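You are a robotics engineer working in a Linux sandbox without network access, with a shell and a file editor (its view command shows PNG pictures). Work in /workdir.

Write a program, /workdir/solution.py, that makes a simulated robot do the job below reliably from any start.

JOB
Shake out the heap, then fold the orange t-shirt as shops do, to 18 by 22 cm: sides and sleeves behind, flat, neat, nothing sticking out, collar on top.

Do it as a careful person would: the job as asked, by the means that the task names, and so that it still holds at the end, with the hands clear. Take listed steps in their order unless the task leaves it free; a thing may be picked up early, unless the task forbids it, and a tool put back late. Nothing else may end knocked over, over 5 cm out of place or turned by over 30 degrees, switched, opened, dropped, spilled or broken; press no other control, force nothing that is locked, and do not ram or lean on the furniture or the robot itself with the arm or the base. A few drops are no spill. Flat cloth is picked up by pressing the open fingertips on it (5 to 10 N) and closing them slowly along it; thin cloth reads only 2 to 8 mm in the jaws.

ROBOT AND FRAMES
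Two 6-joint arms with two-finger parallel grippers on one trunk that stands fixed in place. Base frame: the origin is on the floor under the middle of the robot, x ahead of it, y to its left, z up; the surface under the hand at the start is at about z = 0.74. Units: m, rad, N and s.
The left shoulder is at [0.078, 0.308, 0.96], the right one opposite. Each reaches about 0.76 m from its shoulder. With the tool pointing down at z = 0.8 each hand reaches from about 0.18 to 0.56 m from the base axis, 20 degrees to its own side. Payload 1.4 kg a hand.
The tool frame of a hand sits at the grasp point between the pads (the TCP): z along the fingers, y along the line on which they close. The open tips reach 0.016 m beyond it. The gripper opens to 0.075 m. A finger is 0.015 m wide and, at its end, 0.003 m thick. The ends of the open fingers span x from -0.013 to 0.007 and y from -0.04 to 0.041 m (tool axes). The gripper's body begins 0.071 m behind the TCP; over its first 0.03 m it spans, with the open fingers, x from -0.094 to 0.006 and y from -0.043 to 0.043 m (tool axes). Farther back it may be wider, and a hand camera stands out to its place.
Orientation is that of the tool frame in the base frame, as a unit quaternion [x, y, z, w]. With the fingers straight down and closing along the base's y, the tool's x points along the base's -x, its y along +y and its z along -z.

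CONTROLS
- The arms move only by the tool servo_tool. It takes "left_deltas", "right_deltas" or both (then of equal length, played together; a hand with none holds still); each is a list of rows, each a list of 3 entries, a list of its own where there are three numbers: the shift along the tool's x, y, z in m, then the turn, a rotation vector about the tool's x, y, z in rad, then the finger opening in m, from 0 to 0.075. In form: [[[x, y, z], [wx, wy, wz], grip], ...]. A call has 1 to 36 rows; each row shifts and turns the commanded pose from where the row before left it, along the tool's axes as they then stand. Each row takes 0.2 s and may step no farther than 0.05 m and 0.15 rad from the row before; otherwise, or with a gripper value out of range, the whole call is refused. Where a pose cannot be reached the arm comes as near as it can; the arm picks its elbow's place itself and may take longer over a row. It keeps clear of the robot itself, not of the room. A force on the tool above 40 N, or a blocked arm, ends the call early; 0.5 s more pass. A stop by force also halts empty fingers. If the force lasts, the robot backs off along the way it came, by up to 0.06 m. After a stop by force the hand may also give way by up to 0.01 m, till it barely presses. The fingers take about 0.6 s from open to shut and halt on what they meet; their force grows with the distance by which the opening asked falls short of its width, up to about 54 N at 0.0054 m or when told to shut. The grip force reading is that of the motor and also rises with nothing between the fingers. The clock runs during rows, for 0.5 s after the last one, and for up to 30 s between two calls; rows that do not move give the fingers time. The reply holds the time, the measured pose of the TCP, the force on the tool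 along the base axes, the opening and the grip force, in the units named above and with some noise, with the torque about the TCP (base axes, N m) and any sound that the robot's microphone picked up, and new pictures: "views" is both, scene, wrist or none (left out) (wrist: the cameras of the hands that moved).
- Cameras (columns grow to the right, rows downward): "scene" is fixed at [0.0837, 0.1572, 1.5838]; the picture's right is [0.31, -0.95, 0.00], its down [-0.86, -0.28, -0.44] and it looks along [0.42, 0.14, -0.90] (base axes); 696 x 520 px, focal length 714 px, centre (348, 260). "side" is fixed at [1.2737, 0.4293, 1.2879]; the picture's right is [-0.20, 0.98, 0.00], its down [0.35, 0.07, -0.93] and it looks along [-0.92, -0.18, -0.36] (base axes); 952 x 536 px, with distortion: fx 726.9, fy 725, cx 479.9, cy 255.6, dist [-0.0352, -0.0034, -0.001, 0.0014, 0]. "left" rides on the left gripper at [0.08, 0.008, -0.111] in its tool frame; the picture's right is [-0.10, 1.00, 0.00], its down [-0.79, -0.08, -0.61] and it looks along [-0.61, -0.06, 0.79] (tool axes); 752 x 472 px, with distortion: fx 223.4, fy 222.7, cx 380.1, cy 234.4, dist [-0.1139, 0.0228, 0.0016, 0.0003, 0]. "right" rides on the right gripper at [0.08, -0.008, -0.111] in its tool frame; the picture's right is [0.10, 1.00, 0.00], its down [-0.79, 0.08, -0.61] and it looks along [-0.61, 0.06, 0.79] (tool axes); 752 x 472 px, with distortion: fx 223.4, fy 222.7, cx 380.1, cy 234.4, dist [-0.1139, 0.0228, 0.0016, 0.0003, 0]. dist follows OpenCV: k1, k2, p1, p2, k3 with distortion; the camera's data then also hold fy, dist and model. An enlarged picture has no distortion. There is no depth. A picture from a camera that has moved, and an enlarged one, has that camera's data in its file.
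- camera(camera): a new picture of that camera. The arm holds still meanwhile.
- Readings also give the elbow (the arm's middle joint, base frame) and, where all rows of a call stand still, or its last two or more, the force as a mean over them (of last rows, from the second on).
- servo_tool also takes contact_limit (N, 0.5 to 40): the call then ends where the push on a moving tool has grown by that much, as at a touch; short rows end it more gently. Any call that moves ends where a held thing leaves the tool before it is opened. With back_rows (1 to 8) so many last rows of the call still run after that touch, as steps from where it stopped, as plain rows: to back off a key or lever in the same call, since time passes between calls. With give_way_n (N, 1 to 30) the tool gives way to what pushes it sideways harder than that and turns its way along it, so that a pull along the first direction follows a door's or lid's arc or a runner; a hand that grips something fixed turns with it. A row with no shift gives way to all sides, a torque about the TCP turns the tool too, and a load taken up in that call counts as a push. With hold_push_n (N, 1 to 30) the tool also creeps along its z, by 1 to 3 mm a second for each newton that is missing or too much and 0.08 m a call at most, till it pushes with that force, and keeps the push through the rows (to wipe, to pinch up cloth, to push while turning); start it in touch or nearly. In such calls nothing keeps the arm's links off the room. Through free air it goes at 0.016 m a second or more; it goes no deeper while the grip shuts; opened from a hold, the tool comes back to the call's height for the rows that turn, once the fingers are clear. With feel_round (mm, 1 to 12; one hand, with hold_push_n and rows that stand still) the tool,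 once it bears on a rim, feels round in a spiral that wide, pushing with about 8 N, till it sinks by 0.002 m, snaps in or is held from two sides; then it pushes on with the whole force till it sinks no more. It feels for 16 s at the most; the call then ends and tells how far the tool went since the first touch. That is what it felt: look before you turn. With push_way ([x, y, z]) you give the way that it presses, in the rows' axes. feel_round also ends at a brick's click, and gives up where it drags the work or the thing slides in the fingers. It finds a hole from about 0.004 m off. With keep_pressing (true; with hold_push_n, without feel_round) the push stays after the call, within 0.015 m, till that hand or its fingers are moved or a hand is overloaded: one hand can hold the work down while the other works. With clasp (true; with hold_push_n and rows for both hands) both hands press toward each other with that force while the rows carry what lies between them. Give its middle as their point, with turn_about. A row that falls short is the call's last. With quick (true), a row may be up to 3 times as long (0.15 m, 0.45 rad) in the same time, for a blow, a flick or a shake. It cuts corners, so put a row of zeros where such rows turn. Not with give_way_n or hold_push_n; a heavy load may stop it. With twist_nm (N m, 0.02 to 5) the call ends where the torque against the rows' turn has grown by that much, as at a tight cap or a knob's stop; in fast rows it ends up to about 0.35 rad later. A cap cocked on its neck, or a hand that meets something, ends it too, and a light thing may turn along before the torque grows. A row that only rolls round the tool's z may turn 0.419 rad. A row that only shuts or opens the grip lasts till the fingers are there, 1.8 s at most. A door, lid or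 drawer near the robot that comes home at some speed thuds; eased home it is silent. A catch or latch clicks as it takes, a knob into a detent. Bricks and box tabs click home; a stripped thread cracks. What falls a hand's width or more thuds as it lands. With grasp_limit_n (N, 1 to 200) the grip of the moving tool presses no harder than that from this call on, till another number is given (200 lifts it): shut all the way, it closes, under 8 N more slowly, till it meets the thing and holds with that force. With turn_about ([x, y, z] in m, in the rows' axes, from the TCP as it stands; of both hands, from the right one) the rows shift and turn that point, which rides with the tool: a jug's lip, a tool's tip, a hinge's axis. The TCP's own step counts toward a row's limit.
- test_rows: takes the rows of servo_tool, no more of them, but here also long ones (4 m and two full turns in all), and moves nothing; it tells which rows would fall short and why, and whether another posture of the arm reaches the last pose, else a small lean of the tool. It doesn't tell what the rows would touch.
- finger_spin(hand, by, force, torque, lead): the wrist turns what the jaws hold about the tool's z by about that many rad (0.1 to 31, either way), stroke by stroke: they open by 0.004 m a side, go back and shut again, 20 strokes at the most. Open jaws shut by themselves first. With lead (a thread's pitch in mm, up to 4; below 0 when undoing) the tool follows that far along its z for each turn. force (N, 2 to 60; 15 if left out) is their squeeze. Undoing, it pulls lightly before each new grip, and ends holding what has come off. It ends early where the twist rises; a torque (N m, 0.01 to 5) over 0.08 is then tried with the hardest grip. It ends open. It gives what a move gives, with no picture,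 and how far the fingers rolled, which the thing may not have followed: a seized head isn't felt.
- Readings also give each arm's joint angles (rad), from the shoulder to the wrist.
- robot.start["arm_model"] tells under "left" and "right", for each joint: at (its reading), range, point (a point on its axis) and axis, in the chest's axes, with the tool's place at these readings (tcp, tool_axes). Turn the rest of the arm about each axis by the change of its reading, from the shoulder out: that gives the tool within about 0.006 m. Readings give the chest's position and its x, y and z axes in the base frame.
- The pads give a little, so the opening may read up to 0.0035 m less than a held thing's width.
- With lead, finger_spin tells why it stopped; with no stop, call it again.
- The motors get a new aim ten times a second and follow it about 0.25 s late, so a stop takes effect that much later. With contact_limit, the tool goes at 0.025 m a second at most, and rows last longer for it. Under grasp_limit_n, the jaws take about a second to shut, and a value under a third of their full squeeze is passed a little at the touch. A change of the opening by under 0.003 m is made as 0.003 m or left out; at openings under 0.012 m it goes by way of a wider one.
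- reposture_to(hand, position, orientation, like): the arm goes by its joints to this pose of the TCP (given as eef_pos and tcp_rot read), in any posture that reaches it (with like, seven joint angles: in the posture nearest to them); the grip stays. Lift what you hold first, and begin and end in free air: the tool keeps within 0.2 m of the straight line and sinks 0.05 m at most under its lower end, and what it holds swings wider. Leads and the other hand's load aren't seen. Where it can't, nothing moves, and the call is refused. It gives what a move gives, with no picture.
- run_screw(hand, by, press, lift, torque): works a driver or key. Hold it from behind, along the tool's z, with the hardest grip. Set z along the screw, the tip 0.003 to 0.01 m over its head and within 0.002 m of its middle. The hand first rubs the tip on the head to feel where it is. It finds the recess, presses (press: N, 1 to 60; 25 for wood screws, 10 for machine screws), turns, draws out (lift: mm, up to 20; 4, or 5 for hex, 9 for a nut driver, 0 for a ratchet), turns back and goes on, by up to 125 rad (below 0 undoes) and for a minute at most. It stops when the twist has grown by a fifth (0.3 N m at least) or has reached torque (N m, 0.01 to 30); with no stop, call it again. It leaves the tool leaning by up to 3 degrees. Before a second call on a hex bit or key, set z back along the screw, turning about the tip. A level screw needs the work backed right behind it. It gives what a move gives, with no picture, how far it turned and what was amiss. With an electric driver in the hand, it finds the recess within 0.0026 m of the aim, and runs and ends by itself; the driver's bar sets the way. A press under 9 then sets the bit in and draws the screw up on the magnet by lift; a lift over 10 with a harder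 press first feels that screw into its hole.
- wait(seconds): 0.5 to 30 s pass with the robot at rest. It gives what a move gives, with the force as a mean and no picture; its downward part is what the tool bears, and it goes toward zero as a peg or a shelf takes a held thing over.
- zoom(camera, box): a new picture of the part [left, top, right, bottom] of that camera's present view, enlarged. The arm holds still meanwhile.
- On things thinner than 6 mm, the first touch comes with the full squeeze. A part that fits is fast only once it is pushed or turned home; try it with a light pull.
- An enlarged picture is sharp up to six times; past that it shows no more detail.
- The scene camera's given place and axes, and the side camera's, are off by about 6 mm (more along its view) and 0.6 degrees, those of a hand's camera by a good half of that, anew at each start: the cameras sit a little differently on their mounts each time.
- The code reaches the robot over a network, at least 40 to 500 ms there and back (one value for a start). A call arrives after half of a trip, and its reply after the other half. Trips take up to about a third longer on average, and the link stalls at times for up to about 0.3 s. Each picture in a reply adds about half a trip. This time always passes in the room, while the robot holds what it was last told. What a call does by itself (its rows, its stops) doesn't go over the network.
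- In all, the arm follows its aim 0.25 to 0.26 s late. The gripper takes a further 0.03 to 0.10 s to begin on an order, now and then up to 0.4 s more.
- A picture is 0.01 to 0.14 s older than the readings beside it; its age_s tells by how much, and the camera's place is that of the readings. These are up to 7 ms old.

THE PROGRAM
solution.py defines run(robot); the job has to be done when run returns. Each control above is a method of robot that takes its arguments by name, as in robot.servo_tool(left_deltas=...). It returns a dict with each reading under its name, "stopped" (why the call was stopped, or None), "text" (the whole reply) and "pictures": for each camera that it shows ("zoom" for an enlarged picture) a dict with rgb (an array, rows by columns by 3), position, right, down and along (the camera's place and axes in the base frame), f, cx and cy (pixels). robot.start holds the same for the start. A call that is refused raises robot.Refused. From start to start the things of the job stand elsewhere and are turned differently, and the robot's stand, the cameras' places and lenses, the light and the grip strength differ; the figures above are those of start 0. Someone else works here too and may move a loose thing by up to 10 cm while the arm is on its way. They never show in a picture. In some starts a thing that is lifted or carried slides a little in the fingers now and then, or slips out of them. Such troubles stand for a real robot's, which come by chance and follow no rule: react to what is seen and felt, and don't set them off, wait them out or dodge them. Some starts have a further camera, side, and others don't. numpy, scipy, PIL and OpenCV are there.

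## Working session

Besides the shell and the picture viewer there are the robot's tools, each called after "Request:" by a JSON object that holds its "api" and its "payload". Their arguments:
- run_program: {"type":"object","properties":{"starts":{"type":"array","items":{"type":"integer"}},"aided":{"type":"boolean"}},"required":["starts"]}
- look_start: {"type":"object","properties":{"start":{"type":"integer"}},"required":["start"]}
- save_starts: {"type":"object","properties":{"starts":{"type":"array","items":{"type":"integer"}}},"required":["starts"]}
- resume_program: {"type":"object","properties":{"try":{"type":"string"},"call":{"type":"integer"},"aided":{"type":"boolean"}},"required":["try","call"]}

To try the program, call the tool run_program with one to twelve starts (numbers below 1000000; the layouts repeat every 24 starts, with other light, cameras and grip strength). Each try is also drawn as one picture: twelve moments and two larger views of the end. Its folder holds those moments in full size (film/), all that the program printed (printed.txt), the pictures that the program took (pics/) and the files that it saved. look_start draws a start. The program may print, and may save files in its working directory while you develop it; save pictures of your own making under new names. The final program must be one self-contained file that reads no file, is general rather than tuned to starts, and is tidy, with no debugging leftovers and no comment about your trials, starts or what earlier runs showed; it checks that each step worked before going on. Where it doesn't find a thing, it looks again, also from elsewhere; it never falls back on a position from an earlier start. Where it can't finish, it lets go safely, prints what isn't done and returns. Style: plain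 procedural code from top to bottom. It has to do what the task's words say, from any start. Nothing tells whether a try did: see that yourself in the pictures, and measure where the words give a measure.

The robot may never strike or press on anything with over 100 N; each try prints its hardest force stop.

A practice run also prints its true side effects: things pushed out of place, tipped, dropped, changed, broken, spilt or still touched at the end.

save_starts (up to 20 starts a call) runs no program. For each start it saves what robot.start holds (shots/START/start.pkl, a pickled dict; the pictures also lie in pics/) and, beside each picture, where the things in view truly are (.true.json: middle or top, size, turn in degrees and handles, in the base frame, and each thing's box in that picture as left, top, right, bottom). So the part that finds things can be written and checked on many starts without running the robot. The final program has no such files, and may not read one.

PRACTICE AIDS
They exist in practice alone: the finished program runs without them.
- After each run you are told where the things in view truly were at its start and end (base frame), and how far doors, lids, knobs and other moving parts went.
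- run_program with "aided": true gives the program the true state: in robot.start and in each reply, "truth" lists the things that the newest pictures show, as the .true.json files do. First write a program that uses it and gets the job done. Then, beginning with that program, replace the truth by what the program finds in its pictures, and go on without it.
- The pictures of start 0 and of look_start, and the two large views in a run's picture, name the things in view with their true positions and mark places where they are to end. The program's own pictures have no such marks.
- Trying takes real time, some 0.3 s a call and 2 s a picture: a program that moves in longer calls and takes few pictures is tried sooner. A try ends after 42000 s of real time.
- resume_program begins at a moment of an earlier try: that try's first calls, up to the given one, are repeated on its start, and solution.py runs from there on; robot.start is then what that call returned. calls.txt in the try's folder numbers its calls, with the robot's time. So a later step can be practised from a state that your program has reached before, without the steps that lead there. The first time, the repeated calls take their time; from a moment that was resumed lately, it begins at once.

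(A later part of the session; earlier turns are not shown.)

```bash
cd /workdir/runs; ls -l --time-style=full-iso 007*/{solution.py,printed.txt} | awk '{print $7,$9}'; grep '|' 007_start1/printed.txt | cut -c1-330
```

```text
05:28:17.746700805 007_start1/printed.txt
05:25:25.200446639 007_start1/solution.py
05:27:53.459954621 007_start11/printed.txt
05:26:12.159024120 007_start11/solution.py
05:27:18.839953355 007_start16/printed.txt
05:25:25.430335215 007_start16/solution.py
05:27:11.023953070 007_start2/printed.txt
05:25:24.926859776 007_start2/solution.py
05:27:15.251953224 007_start20/printed.txt
05:25:25.984576582 007_start20/solution.py
05:28:00.027954861 007_start3/printed.txt
05:26:12.825309931 007_start3/solution.py
05:27:12.155953111 007_start6/printed.txt
05:25:27.340919782 007_start6/solution.py
05:27:11.731953096 007_start7/printed.txt
05:25:25.729822218 007_start7/solution.py
left 0.3 0 0 0.757 | left hand would fall short: row 15, 16, 17, 18, 19, 20, 21, 22, 23, 24, 25, 26, 27 (row 15: the arm would meet the robot's body; short by 0.008 m and 0.0 rad; no clear posture reaches the last pose from here)
left 0.3 0 0 0.85 | left hand would fall short: row 13, 14, 15, 16, 17, 18, 19, 20, 21, 22, 23, 24, 25, 26, 27 (row 13: the arm would meet the robot's body; short by 0.009 m and 0.0 rad; no clear posture reaches the last pose from here)
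left 0.3 0 0 0.9 | left hand would fall short: row 14, 15, 16, 17, 18, 19, 20, 21, 22, 23, 24, 25, 26, 27 (row 14: the arm would meet the robot's body; short by 0.004 m and 0.0 rad; no clear posture reaches the last pose from here)
left 0.3 0 -0.5 0.757 | left hand would fall short: row 20, 21, 22, 23, 24, 25, 26, 27 (row 20: the arm would meet the robot's body; short by 0.004 m and 0.0 rad; no clear posture reaches the last pose from here)
left 0.3 0 -0.5 0.85 | left hand would fall short: row 18, 19, 20, 21, 22, 23, 24, 25, 26, 27 (row 18: the arm would meet the robot's body; short by 0.01 m and 0.0 rad; no clear posture reaches the last pose from here)
left 0.3 0 -0.5 0.9 | left hand would fall short: row 21, 22, 23, 24, 25, 26, 27 (row 21: the arm would meet the robot's body; short by 0.011 m and 0.0 rad; no clear posture reaches the last pose from here)
left 0.3 -1.57 0 0.757 | left hand would fall short: row 13, 14, 15, 16, 17, 18, 19, 20, 21, 22, 23, 24, 25, 26, 27 (row 13: the arm would meet the robot's body; short by 0.009 m and 0.0 rad; no clear posture reaches the last pose from here)
left 0.3 -1.57 0 0.85 | left hand would fall short: row 15, 16, 17, 18, 19, 20, 21, 22, 23, 24, 25, 26, 27 (row 15: the arm would meet the robot's body; short by 0.01 m and 0.0 rad; no clear posture reaches the last pose from here)
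left 0.3 -1.57 0 0.9 | left hand would fall short: row 17, 18, 19, 20, 21, 22, 23, 24, 25, 26, 27 (row 17: the arm would meet the robot's body; short by 0.011 m and 0.0 rad; no clear posture reaches the last pose from here)
left 0.3 -1.57 0.4 0.757 | left hand would fall short: row 13, 14, 15, 16, 17, 18, 19, 20, 21, 22, 23, 24, 25, 26, 27 (row 13: the arm would meet the robot's body; short by 0.009 m and 0.0 rad; no clear posture reaches the last pose from here)
left 0.3 -1.57 0.4 0.85 | left hand would fall short: row 15, 16, 17, 18, 19, 20, 21, 22, 23, 24, 25, 26, 27 (row 15: the arm would meet the robot's body; short by 0.01 m and 0.0 rad; no clear posture reaches the last pose from here)
left 0.3 -1.57 0.4 0.9 | left hand would fall short: row 17, 18, 19, 20, 21, 22, 23, 24, 25, 26, 27 (row 17: the arm would meet the robot's body; short by 0.012 m and 0.0 rad; no clear posture reaches the last pose from here)
left 0.12 0 0 0.757 | left hand would fall short: row 19, 20, 21, 22, 23, 24, 25, 26, 27 (row 19: the arm would meet the robot's body; short by 0.013 m and 0.0 rad; no clear posture reaches the last pose from here)
left 0.12 0 0 0.85 | left hand would fall short: row 19, 20, 21, 22, 23, 24, 25, 26, 27 (row 19: the arm would meet the robot's body; short by 0.013 m and 0.0 rad; no clear posture reaches the last pose from here)
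left 0.12 0 0 0.9 | every row is in reach
left 0.12 0 -0.5 0.757 | left hand would fall short: row 20, 21, 22, 23, 24, 25, 26, 27 (row 20: the arm would meet the robot's body; short by 0.004 m and 0.0 rad; no clear posture reaches the last pose from here)
left 0.12 0 -0.5 0.85 | left hand would fall short: row 18, 19, 20, 21, 22, 23, 24, 25, 26, 27 (row 18: the arm would meet the robot's body; short by 0.01 m and 0.0 rad; no clear posture reaches the last pose from here)
left 0.12 0 -0.5 0.9 | left hand would fall short: row 1, 2, 3 (row 1: joint 4 at its end (1 is at the shoulder); short by 0.037 m and 0.07 rad; another posture of the arm reaches the last pose)
left 0.12 -1.57 0 0.757 | left hand would fall short: row 13, 14, 15, 16, 17, 18, 19, 20, 21, 22, 23, 24, 25, 26, 27 (row 13: the arm would meet the robot's body; short by 0.009 m and 0.0 rad; no clear posture reaches the last pose from here)
left 0.12 -1.57 0 0.85 | left hand would fall short: row 15, 16, 17, 18, 19, 20, 21, 22, 23, 24, 25, 26, 27 (row 15: the arm would meet the robot's body; short by 0.01 m and 0.0 rad; no clear posture reaches the last pose from here)
left 0.12 -1.57 0 0.9 | every row is in reach
left 0.12 -1.57 0.4 0.757 | left hand would fall short: row 13, 14, 15, 16, 17, 18, 19, 20, 21, 22, 23, 24, 25, 26, 27 (row 13: the arm would meet the robot's body; short by 0.009 m and 0.0 rad; no clear posture reaches the last pose from here)
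left 0.12 -1.57 0.4 0.85 | left hand would fall short: row 15, 16, 17, 18, 19, 20, 21, 22, 23, 24, 25, 26, 27 (row 15: the arm would meet the robot's body; short by 0.01 m and 0.0 rad; no clear posture reaches the last pose from here)
left 0.12 -1.57 0.4 0.9 | left hand would fall short: row 25, 26, 27 (row 25: the arm would meet the robot's body; short by 0.006 m and 0.0 rad; no clear posture reaches the last pose from here; it does with the tool turned by [0.0, 0.244, -0.105] rad about the base axes)
left 0.55 0 0 0.757 | every row is in reach
left 0.55 0 0 0.85 | every row is in reach
left 0.55 0 0 0.9 | every row is in reach
left 0.55 0 -0.5 0.757 | every row is in reach
left 0.55 0 -0.5 0.85 | left hand would fall short: row 1 (row 1: joint 4 at its end (1 is at the shoulder); short by 0.011 m and 0.035 rad; another posture of the arm reaches the last pose)
left 0.55 0 -0.5 0.9 | left hand would fall short: row 1, 2, 3, 4, 5 (row 1: joint 4 at its end (1 is at the shoulder); short by 0.052 m and 0.157 rad; another posture of the arm reaches the last pose)
left 0.55 -1.57 0 0.757 | left hand would fall short: row 1, 2, 3, 4, 5, 6, 7, 8, 9, 10, 11, 12, 13, 14, 15, 16, 17, 18, 19, 20, 21, 22, 23, 24, 25, 26, 27 (row 1: joint 6 at its end (1 is at the shoulder); short by 0.021 m and 0.122 rad; no clear posture reaches the last pose from here)
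left 0.55 -1.57 0 0.85 | left hand would fall short: row 1, 2, 3, 4, 5, 6, 7, 8, 9, 10, 11, 12, 13, 14, 15, 16, 17, 18, 19, 20, 21, 22, 23, 24, 25, 26, 27 (row 1: joint 6 at its end (1 is at the shoulder); short by 0.016 m and 0.122 rad; no clear posture reaches the last pose from here)
left 0.55 -1.57 0 0.9 | left hand would fall short: row 1, 2, 3, 4, 5, 6, 7, 8, 9, 10, 11, 12, 13, 14, 15, 16, 17, 18, 19, 20, 21, 22, 23, 24, 25, 26, 27 (row 1: joint 6 at its end (1 is at the shoulder); short by 0.014 m and 0.122 rad; no clear posture reaches the last pose from here)
left 0.55 -1.57 0.4 0.757 | left hand would fall short: row 1, 2, 3, 4, 5, 6, 7, 8, 9, 10, 11, 12, 13, 14, 15, 16, 17, 18, 19, 20, 21, 22, 23, 24, 25, 26, 27 (row 1: joint 6 at its end (1 is at the shoulder); short by 0.044 m and 0.262 rad; no clear posture reaches the last pose from here)
left 0.55 -1.57 0.4 0.85 | left hand would fall short: row 1, 2, 3, 4, 5, 6, 7, 8, 9, 10, 11, 12, 13, 14, 15, 16, 17, 18, 19, 20, 21, 22, 23, 24, 25, 26, 27 (row 1: joint 6 at its end (1 is at the shoulder); short by 0.033 m and 0.262 rad; no clear posture reaches the last pose from here)
left 0.55 -1.57 0.4 0.9 | left hand would fall short: row 1, 2, 3, 4, 5, 6, 7, 8, 9, 10, 11, 12, 13, 14, 15, 16, 17, 18, 19, 20, 21, 22, 23, 24, 25, 26, 27 (row 1: joint 6 at its end (1 is at the shoulder); short by 0.029 m and 0.262 rad; no clear posture reaches the last pose from here)
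right 0.0 0 0 0.757 | right hand would fall short: row 19, 20, 21, 22, 23, 24, 25, 26, 27 (row 19: the arm would meet the robot's body; short by 0.011 m and 0.0 rad; no clear posture reaches the last pose from here)
right 0.0 0 0 0.85 | right hand would fall short: row 19, 20, 21, 22, 23, 24, 25, 26, 27 (row 19: the arm would meet the robot's body; short by 0.011 m and 0.0 rad; no clear posture reaches the last pose from here)
right 0.0 0 0 0.9 | right hand would fall short: row 27 (row 27: the arm would meet the robot's body; short by 0.006 m and 0.0 rad; no clear posture reaches the last pose from here; it does with the tool turned by [-0.262, 0.0, 0.0] rad about the base axes)
right 0.0 0 -0.5 0.757 | right hand would fall short: row 21, 22, 23, 24, 25, 26, 27 (row 21: the arm would meet the robot's body; short by 0.012 m and 0.0 rad; no clear posture reaches the last pose from here)
right 0.0 0 -0.5 0.85 | right hand would fall short: row 1, 2, 3, 4, 18, 19, 20, 21, 22, 23, 24, 25, 26, 27 (row 1: joint 4 at its end (1 is at the shoulder); short by 0.041 m and 0.122 rad; no clear posture reaches the last pose from here)
right 0.0 0 -0.5 0.9 | right hand would fall short: row 1, 2, 3, 4, 5, 6, 7, 8 (row 1: joint 4 at its end (1 is at the shoulder); short by 0.063 m and 0.227 rad; another posture of the arm reaches the last pose)
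right 0.0 1.57 0 0.757 | right hand would fall short: row 13, 14, 15, 16, 17, 18, 19, 20, 21, 22, 23, 24, 25, 26, 27 (row 13: the arm would meet the robot's body; short by 0.007 m and 0.0 rad; no clear posture reaches the last pose from here)
right 0.0 1.57 0 0.85 | right hand would fall short: row 15, 16, 17, 18, 19, 20, 21, 22, 23, 24, 25, 26, 27 (row 15: the arm would meet the robot's body; short by 0.009 m and 0.0 rad; no clear posture reaches the last pose from here)
right 0.0 1.57 0 0.9 | every row is in reach
right 0.0 1.57 0.4 0.757 | right hand would fall short: row 13, 14, 15, 16, 17, 18, 19, 20, 21, 22, 23, 24, 25, 26, 27 (row 13: the arm would meet the robot's body; short by 0.007 m and 0.0 rad; no clear posture reaches the last pose from here)
right 0.0 1.57 0.4 0.85 | right hand would fall short: row 15, 16, 17, 18, 19, 20, 21, 22, 23, 24, 25, 26, 27 (row 15: the arm would meet the robot's body; short by 0.009 m and 0.0 rad; no clear posture reaches the last pose from here)
right 0.0 1.57 0.4 0.9 | every row is in reach
right -0.1 0 0 0.757 | right hand would fall short: row 19, 20, 21, 22, 23, 24, 25, 26, 27 (row 19: the arm would meet the robot's body; short by 0.011 m and 0.0 rad; no clear posture reaches the last pose from here)
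right -0.1 0 0 0.85 | right hand would fall short: row 19, 20, 21, 22, 23, 24, 25, 26, 27 (row 19: the arm would meet the robot's body; short by 0.012 m and 0.0 rad; no clear posture reaches the last pose from here)
right -0.1 0 0 0.9 | every row is in reach
right -0.1 0 -0.5 0.757 | right hand would fall short: row 21, 22, 23, 24, 25, 26, 27 (row 21: the arm would meet the robot's body; short by 0.012 m and 0.0 rad; no clear posture reaches the last pose from here)
right -0.1 0 -0.5 0.85 | right hand would fall short: row 18, 19, 20, 21, 22, 23, 24, 25, 26, 27 (row 18: the arm would meet the robot's body; short by 0.009 m and 0.0 rad; no clear posture reaches the last pose from here)
right -0.1 0 -0.5 0.9 | right hand would fall short: row 1, 2, 3 (row 1: joint 4 at its end (1 is at the shoulder); short by 0.021 m and 0.122 rad; another posture of the arm reaches the last pose)
right -0.1 1.57 0 0.757 | right hand would fall short: row 13, 14, 15, 16, 17, 18, 19, 20, 21, 22, 23, 24, 25, 26, 27 (row 13: the arm would meet the robot's body; short by 0.007 m and 0.0 rad; no clear posture reaches the last pose from here)
right -0.1 1.57 0 0.85 | right hand would fall short: row 15, 16, 17, 18, 19, 20, 21, 22, 23, 24, 25, 26, 27 (row 15: the arm would meet the robot's body; short by 0.009 m and 0.0 rad; no clear posture reaches the last pose from here)
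right -0.1 1.57 0 0.9 | every row is in reach
right -0.1 1.57 0.4 0.757 | right hand would fall short: row 13, 14, 15, 16, 17, 18, 19, 20, 21, 22, 23, 24, 25, 26, 27 (row 13: the arm would meet the robot's body; short by 0.007 m and 0.0 rad; no clear posture reaches the last pose from here)
right -0.1 1.57 0.4 0.85 | right hand would fall short: row 15, 16, 17, 18, 19, 20, 21, 22, 23, 24, 25, 26, 27 (row 15: the arm would meet the robot's body; short by 0.009 m and 0.0 rad; no clear posture reaches the last pose from here)
right -0.1 1.57 0.4 0.9 | right hand would fall short: row 27 (row 27: the arm would meet the robot's body; short by 0.004 m and 0.0 rad; no clear posture reaches the last pose from here; it does with the tool turned by [-0.192, -0.175, -0.07] rad about the base axes)
```

```bash
cd /workdir; ls; ls dev runs view | head -100; cat dev/lib0.py; cat dev/exp4.py; cat dev/vis.py
```

```text
dev
pics
runs
shots
solution.py
start0
view
dev:
calib0.py
exp2.py
exp3.py
exp4.py
kin.py
lib0.py
vis.py

runs:
002_start1
004_start0
005_start0
005_start1
005_start2
006_start2
007_start1
007_start11
007_start16
007_start2
007_start20
007_start3
007_start6
007_start7

view:
a.png
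b.png
lefts.png
scenes0.png
scenes1.png
sides.png
import numpy as np, time, os, json, cv2, pickle
from scipy.spatial.transform import Rotation as Rot
np.set_printoptions(precision=4,suppress=True,linewidth=150)
HANDS=('left','right')
BASE={'left':np.array([0.06,0.3]),'right':np.array([0.06,-0.3])}
CMD={}; LAST={}
TABLE=0.74
def down(yaw=0,tilt=0,roll=0):
    return (Rot.from_euler('z',yaw)*Rot.from_euler('y',np.pi-tilt)*Rot.from_euler('z',roll)).as_matrix()
def radial(h,p): return np.arctan2(p[1]-BASE[h][1],p[0]-BASE[h][0])
def ik(hand,p,R):
    x,y,z=R.T; W=p-0.166*z-0.044*x
    az=radial(hand,W); r=np.linalg.norm(W[:2]-BASE[hand])
    e=np.array([np.cos(az),np.sin(az),0]); n=np.array([-e[1],e[0],0])
    side=np.arcsin(np.clip(z@n,-1,1)); pitch=np.arctan2(z@e,-z[2])
    r4=r-0.074*np.sin(pitch)-0.02; h4=W[2]+0.074*np.cos(pitch)-0.96; d=np.hypot(r4,h4)
    L1,L2=0.264,0.2522
    dd=np.clip(d,0.02,L1+L2-1e-6)
    q2=np.arctan2(r4,h4)-np.arccos((L1*L1+dd*dd-L2*L2)/(2*L1*dd))
    q3=np.pi-np.arccos((L1*L1+L2*L2-dd*dd)/(2*L1*L2))+0.240
    q4=np.pi-pitch-q2-q3
    x0=-e*np.cos(pitch)-np.array([0,0,np.sin(pitch)])
    q6=np.arctan2(-x0@y,x0@x)
    margin=min((0.508-d)*10,1.536-abs(q4),1.45-abs(side),2.05-abs(q6),3.05-q3,2.05-q2,q2+1.5,2.5-abs(az))
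    return margin,np.array([az,q2,q3,q4,side,q6])
def leg(state,p,R,g,n):
    p0,R0,g0=state; rv=Rot.from_matrix(R0.T@R).as_rotvec(); rows=[]; Rk=R0; dR=Rot.from_rotvec(rv/n).as_matrix()
    for k in range(n):
        rows.append([list(map(float,Rk.T@(p-p0)/n)),list(map(float,rv/n)),float(np.clip(g0+(g-g0)*(k+1)/n,0,0.075))])
        Rk=Rk@dR
    return rows
def go(robot,*ways,views='none',step=0.045,turn=0.14,tag='',**kw):
    """ways: dicts hand->(p,R,g) with None for unchanged, optional n"""
    hands=[h for h in HANDS if any(h in w for w in ways)]
    rows={h:[] for h in hands}
    for w in ways:
        tg={}
        for h in hands:
            t=w.get(h,(None,None,None)); tg[h]=tuple(CMD[h][i] if t[i] is None else (np.array(t[i],float) if i<2 else t[i]) for i in range(3))
            m,q=ik(h,tg[h][0],tg[h][1])
            if m<0 and h in w: print('   !! reach',h,tg[h][0],m,q)
        n=w.get('n',1)
        for h,(p,R,g) in tg.items():
            n=max(n,int(np.ceil(np.linalg.norm(p-CMD[h][0])/w.get('step',step)-1e-6)),int(np.ceil(Rot.from_matrix(CMD[h][1].T@R).magnitude()/turn-1e-6)))
        for h in hands: rows[h]+=leg(CMD[h],*tg[h],n); CMD[h]=tg[h]
    N=len(rows[hands[0]])
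    for i in range(0,N,36):
        t=time.time()
        r=robot.servo_tool(views=views if i+36>=N else 'none',**{h+'_deltas':rows[h][i:i+36] for h in hands},**kw)
        print(f'[{tag}] rows',N,'t',r['t'],'real',round(time.time()-t,1),r['stopped'] or '', [l for l in r['text'].split('\n') if not l.startswith(('left','right','chest','t:'))] or '')
    LAST.update(r)
    for h in hands: print('    ',h,CMD[h][0],'err',np.array(r[h+'_eef_pos'])-CMD[h][0],np.round((Rot.from_quat(r[h+'_tcp_rot'])*Rot.from_matrix(CMD[h][1]).inv()).as_rotvec(),3),'F',r[h+'_ft_force'],r[h+'_width'],r[h+'_finger_force'])
    if r['stopped']: sync(r,hands)
    return r
def sync(r,hands=HANDS):
    for h in hands:
        g=CMD[h][2] if h in CMD else (r[h+'_width'] if r[h+'_finger_force']<20 else 0.0)
        CMD[h]=(np.array(r[h+'_eef_pos']),Rot.from_quat(r[h+'_tcp_rot']).as_matrix(),min(g,0.075))
    LAST.update(r)
def shirt(r):
    x=[x for x in r.get('truth',[]) if 'shirt' in x['name']]
    if x: print('   truth',{k:x[0][k] for k in ('own_corners','neck','lies_open','top_z','centre')})
    return x[0] if x else None
def startno():
    return int(os.getcwd().split('start')[-1].split('_')[0])
def safe(robot,tg,views='wrist'):
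    # interpolate with a pitch repair so that every row is reachable
    n=max(max(np.linalg.norm(p-CMD[h][0])/0.04,Rot.from_matrix(CMD[h][1].T@R).magnitude()/0.12) for h,(p,R) in tg.items()); n=int(n)+1
    ways=[]
    for k in range(1,n+1):
        w={}
        for h,(p,R) in tg.items():
            pk=CMD[h][0]+(p-CMD[h][0])*k/n
            Rk=CMD[h][1]@Rot.from_rotvec(Rot.from_matrix(CMD[h][1].T@R).as_rotvec()*k/n).as_matrix()
            az=radial(h,pk); ax=np.array([np.sin(az),-np.cos(az),0])
            for a in np.arange(0,1.5,0.02):
                R2=Rot.from_rotvec(ax*a).as_matrix()@Rk
                if ik(h,pk,R2)[0]>0.03: break
            else: print('no repair',h,pk); R2=Rk
            w[h]=(pk,R2,0.075)
        ways.append(w)
    return go(robot,*ways,views=views)
def run(robot):
    s=robot.start; sync(s); n=startno()
    L=[(0.30,0.40,0.98,0,0),(0.30,0.30,0.98,-1.57,0),(0.42,0.45,0.93,-1.57,0),(0.50,0.40,0.90,-1.57,0),(0.30,0.45,0.93,1.0,0),(0.36,0.32,1.1,0,0.5),(0.40,0.15,0.93,0,0),(0.3,0.2,0.93,-0.8,0),(0.5,0.3,0.92,0,0.3),(0.3,0.33,1.2,-1.57,0.0),(0.27,0.5,1.05,-0.8,0.2),(0.30,0.40,0.98,0,0)]
    Rr=[(0.30,-0.10,0.98,0,0),(0.30,-0.05,0.98,1.57,0),(0.42,-0.1,0.90,1.57,0),(0.28,0.05,0.88,1.57,0.3),(0.30,-0.25,0.93,0,0),(0.36,-0.15,1.1,0.5,0.5),(0.30,-0.2,0.85,1.57,0),(0.3,-0.1,0.85,0.8,0),(0.36,0.0,0.92,0.8,0.3),(0.3,-0.1,1.2,1.57,0.0),(0.3,-0.1,1.05,2.0,0.2),(0.30,-0.10,0.98,0,0)]
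    log=[]
    for a,b in zip(L,Rr):
        r=safe(robot,{'left':(np.array(a[:3]),down(a[3],a[4])),'right':(np.array(b[:3]),down(b[3],b[4]))},views='both')
        if max(np.linalg.norm(np.array(r[h+'_eef_pos'])-CMD[h][0]) for h in HANDS)>0.02: print(r['text']); sync(r)
        log.append(r)
    log.append(robot.camera(camera='side'))
    pickle.dump((s,log),open('cal.pkl','wb'))
    if n==1:
        for h,y in (('left',0.3),('left',0.12),('left',0.55),('right',0.0),('right',-0.1)):
          for yaw,tilt in ((0,0),(0,-0.5),(1.57 if h=='right' else -1.57,0),(1.57 if h=='right' else -1.57,0.4)):
            for z in (0.757,0.85,0.9):
                st=CMD[h]; R=down(yaw,tilt)
                rows=leg(st,np.array([0.34,y,z]),R,0.04,1); rows+=leg((np.array([0.34,y,z]),R,0.04),np.array([0.08,y,z]),R,0.04,26)
                t=robot.test_rows(**{h+'_deltas':rows})
                print(h,y,yaw,tilt,z,'|',t['text'][:300].replace('\n',' / '))
import numpy as np, cv2, json, pickle
def load(path):
    d=json.load(open(path+'.json')); d['rgb']=cv2.imread(path+'.png')[:,:,::-1].copy()
    for k in ('position','right','down','along'): d[k]=np.array(d[k])
    return d
def project(pic,P):
    d=np.asarray(P,float)-pic['position']
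    z=d@pic['along']; zz=np.where(z>1e-3,z,1e-3); x=d@pic['right']/zz; y=d@pic['down']/zz
    r2=x*x+y*y; ok=(z>1e-3)&(r2<6)
    if 'dist' in pic and pic['dist'] is not None:
        k1,k2,p1,p2,k3=pic['dist']; s=1+k1*r2+k2*r2*r2+k3*r2**3
        x,y=x*s+2*p1*x*y+p2*(r2+2*x*x), y*s+p1*(r2+2*y*y)+2*p2*x*y
    uv=np.stack([pic['cx']+pic['f']*x,pic['cy']+pic.get('fy',pic['f'])*y],-1)
    uv[~ok]=-1e4
    return uv
X1,X0,Y1,Y0=0.9,0.0,0.8,-0.4
def top(pic,res=0.002,z=0.741):
    xs=np.arange(X1,X0,-res); ys=np.arange(Y1,Y0,-res)
    X,Y=np.meshgrid(xs,ys,indexing='ij')
    uv=project(pic,np.stack([X,Y,np.full_like(X,z)],-1)).astype(np.float32)-0.5
    return cv2.remap(pic['rgb'],uv[...,0],uv[...,1],cv2.INTER_LINEAR)
def px(p,res=0.002): return (int(round((Y1-p[1])/res)),int(round((X1-p[0])/res)))
def grid(im,res=0.002):
    im=im.copy()
    for x in np.arange(X0,X1,0.1):
        for y in np.arange(Y0,Y1,0.1): cv2.circle(im,px((x,y),res),1,(255,255,0),-1)
        cv2.putText(im,f'{x:.1f}',(0,px((x,0),res)[1]),0,0.4,(255,255,0),1)
    for y in np.arange(Y0,Y1,0.1): cv2.putText(im,f'{y:.1f}',(px((0,y),res)[0]-10,10),0,0.4,(255,255,0),1)
    return im
def sheet(ims,cols,name,scale=1):
    H=max(i.shape[0] for i in ims);W=max(i.shape[1] for i in ims)
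    rows=(len(ims)+cols-1)//cols
    o=np.zeros((rows*H,cols*W,3),np.uint8)
    for i,x in enumerate(ims): o[i//cols*H:i//cols*H+x.shape[0],i%cols*W:i%cols*W+x.shape[1]]=x
    if scale!=1: o=cv2.resize(o,None,fx=scale,fy=scale,interpolation=cv2.INTER_AREA)
    cv2.imwrite('/workdir/view/'+name,o[:,:,::-1])
```

View /workdir/start0/pics/000_scene.png

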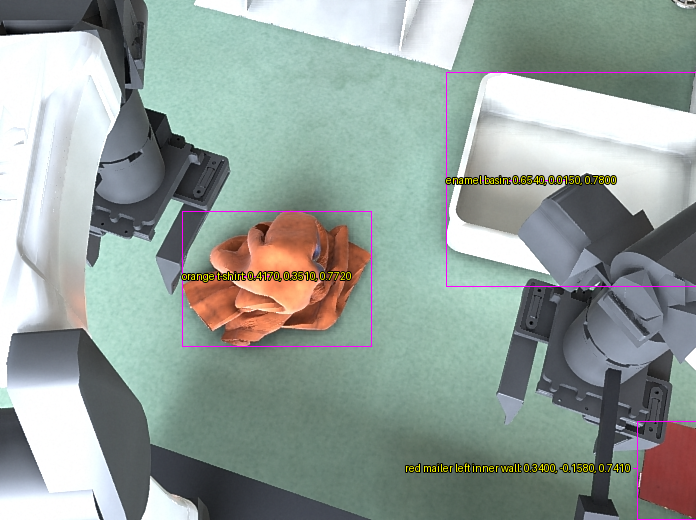

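View /workdir/view/scenes0.png

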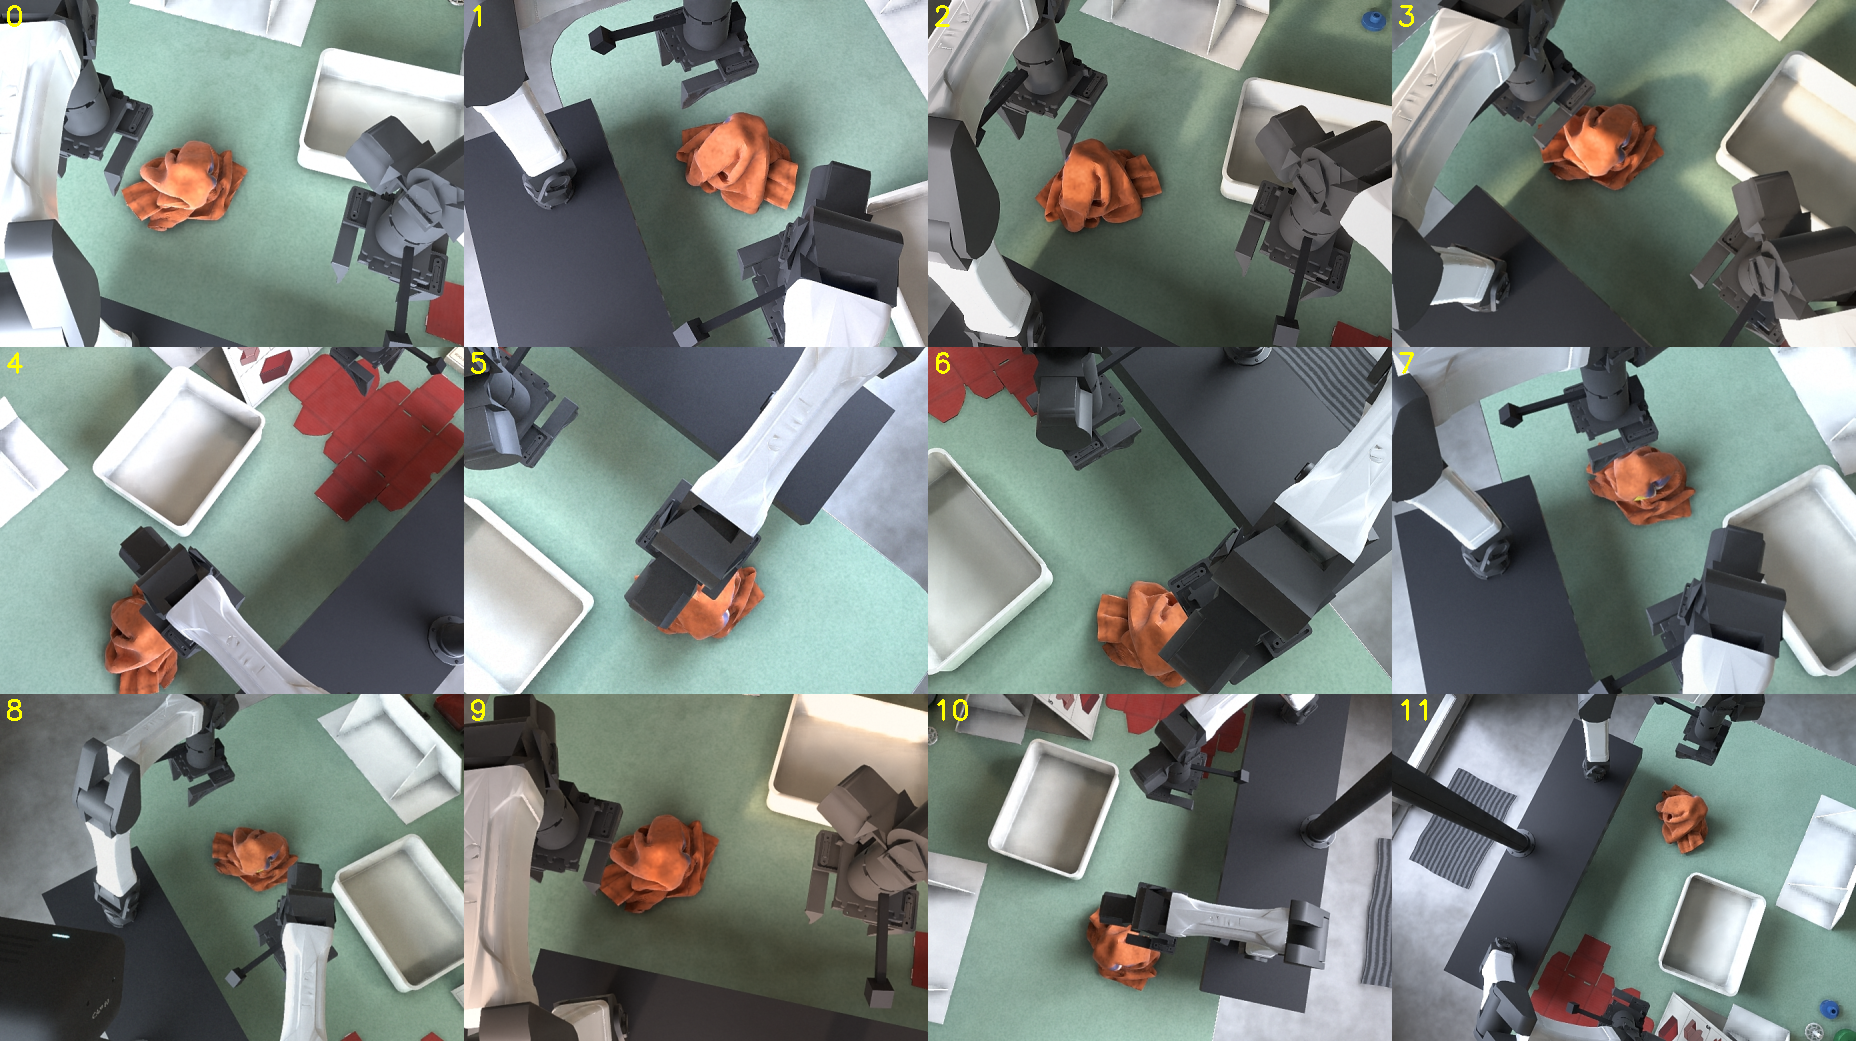

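```bash
cd /workdir; cat dev/calib0.py; cat dev/kin.py; cat dev/exp3.py; ls runs/007_start1 runs/006_start2 runs/006_start2/pics; cat shots/0/*.true.json | head -80
```

```text
from vis import *
from scipy.spatial.transform import Rotation as Rot
from scipy.optimize import least_squares
np.set_printoptions(precision=3,suppress=True,linewidth=150)
# boxes of the flat mailer parts (true cameras) against projected part rectangles
def turned(pic,rv):
    R=Rot.from_rotvec(rv).as_matrix(); d=dict(pic)
    for k in ('right','down','along'): d[k]=R@pic[k]
    return d
for i in range(24):
    s=pickle.load(open(f'/workdir/shots/{i}/start.pkl','rb')); out=[]
    for cam in ('left','right','scene'):
        pic=s['pictures'][cam]; H,W=pic['rgb'].shape[:2]
        T=json.load(open(f'/workdir/shots/{i}/pics/000_{cam}.true.json'))['things']
        P=[];U=[]
        for t in T:
            if 'box' in t and 'mailer' in t['name'] and min(t['box'][:2])>0 and t['box'][2]<W and t['box'][3]<H:
                P.append(t['centre']); U.append([(t['box'][0]+t['box'][2])/2,(t['box'][1]+t['box'][3])/2])
        if len(P)>2:
            e=project(pic,np.array(P))-np.array(U)
            out.append(f'{cam} n{len(P)} {np.median(e,0)}')
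    print(i,*out)
import numpy as np, pickle
from scipy.spatial.transform import Rotation as Rot
np.set_printoptions(precision=4,suppress=True,linewidth=150)
s=pickle.load(open('/workdir/shots/0/start.pkl','rb'))
def fk(m,q,chest=np.array([0,0,0.96])):
    R=np.eye(3);t=np.zeros(3);pts=[];ax=[]
    for i in range(7):
        a=np.array(m['axis'][i]);p=np.array(m['point'][i])
        pts.append(R@p+t+chest);ax.append(R@a)
        if np.linalg.norm(a)<.5: continue
        r=Rot.from_rotvec(a/np.linalg.norm(a)*(q[i]-m['at'][i])).as_matrix()
        t=t+R@(p-r@p);R=R@r
    return R@np.array(m['tcp'])+t+chest,R@np.array(m['tool_axes']).T,np.array(pts),np.array(ax)
if __name__=='__main__':
    for h in ('left','right'):
        m=s['arm_model'][h]
        p,R,pts,ax=fk(m,[0,0,0,np.pi/2,np.pi/2,np.pi/2,0])
        print(h,p,'\n',R,'\n',pts,'\n',ax)
    for i in range(1,24,4):
        s2=pickle.load(open(f'/workdir/shots/{i}/start.pkl','rb'))
        for h in ('left','right'):
            p,R,_,_=fk(s['arm_model'][h],s2[h+'_joint angles'])
            print(p-np.array(s2[h+'_eef_pos']),(Rot.from_matrix(R)*Rot.from_quat(s2[h+'_tcp_rot']).inv()).as_rotvec())
def best(h,p,tilts,yaw=None):
    yaw=radial(h,p) if yaw is None else yaw
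    for t in tilts:
        if ik(h,np.array(p),down(yaw,t))[0]>0.05: return down(yaw,t)
    print('no pose',h,p); return down(yaw,tilts[0])
def see(robot,cams=('side','scene','left','right')):
    for c in cams:
        r=robot.camera(camera=c)
    return shirt(r)
def pinch(robot,h,xy,R,g=0.05,depth=0.012):
    p=np.array([xy[0],xy[1],TABLE])-0.016*R[:,2]
    go(robot,{h:(p+[0,0,0.06],R,g)},tag='above',views='wrist')
    go(robot,{h:(p+[0,0,0.01],R,g)},{h:(p-[0,0,depth],R,g),'n':2},tag='press',views='wrist')
    go(robot,{h:(None,None,0.0),'n':1},tag='close',views='wrist')
def run(robot):
    r=robot.wait(seconds=0.5); sync(r); CMD['right']=CMD['right'][:2]+(0.0,)
    pinch(robot,'left',(0.395,0.295),down(0,0),0.04)
    Rl=down(-0.6,0.9);Rr=down(0.6,0.9)
    go(robot,{'left':([0.38,0.29,0.9],down(0,0.3),None),'right':([0.36,-0.10,0.9],down(0.6,0.3),None)},{'left':([0.38,0.285,1.18],Rl,None),'right':([0.38,-0.115,1.18],Rr,None)},views='both'); see(robot,('side','scene'))
    ways=[]
    for k in range(2): ways+=[{h:(CMD[h][0]-[0,0,0.08],None,None) for h in HANDS},{h:(CMD[h][0],None,None) for h in HANDS}]
    go(robot,*ways,step=0.14,quick=True,tag='shake'); see(robot,('side','scene'))
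    go(robot,{'left':([0.21,0.33,1.12],down(-0.6,0.7),None),'right':([0.21,-0.07,1.12],down(0.8,0.7),None)},{'left':([0.22,0.33,1.02],down(-0.3,0.4),None),'right':([0.22,-0.07,1.02],down(0.8,0.4),None)},{'left':([0.44,0.33,0.79],down(0,0),None),'right':([0.44,-0.07,0.79],down(0.5,0.1),None)},{'left':([0.48,0.33,0.765],down(0,0),None),'right':([0.47,-0.07,0.765],down(0.5,0.2),None)},views='both',step=0.035)
    see(robot,('side','scene'))
    go(robot,{'left':(None,None,0.04),'right':(None,None,0.04)},{'left':([0.48,0.35,0.85],None,None),'right':([0.45,-0.09,0.85],None,None)},{'left':([0.4,0.45,1.05],down(0.3,0.5),0.075),'right':([0.35,-0.1,1.05],down(0.6,0.5),0.075)},views='both')
    see(robot,('side','scene'))
    robot.zoom(camera='scene',box=[200,220,600,520])
    robot.zoom(camera='scene',box=[380,320,580,470])
runs/006_start2:
calls.txt
film
film.png
pics
printed.txt
solution.py

runs/006_start2/pics:
023_right.json
023_right.png
023_scene.json
023_scene.png
025_left.json
025_left.png
026_left.json
026_left.png
027_left.json
027_left.png
029_left.json
029_left.png
029_right.json
029_right.png
029_scene.json
029_scene.png
030_side.json
030_side.png
031_scene.json
031_scene.png
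033_side.json
033_side.png
034_scene.json
034_scene.png
035_left.json
035_left.png
035_right.json
035_right.png
035_scene.json
035_scene.png
036_side.json
036_side.png
037_scene.json
037_scene.png
038_left.json
038_left.png
038_right.json
038_right.png
038_scene.json
038_scene.png
039_side.json
039_side.png
040_scene.json
040_scene.png
041_zoom.json
041_zoom.png
042_zoom.json
042_zoom.png

runs/007_start1:
cal.pkl
calls.txt
film
film.png
pics
printed.txt
solution.pycat: 'shots/0/*.true.json': No such file or directory
```

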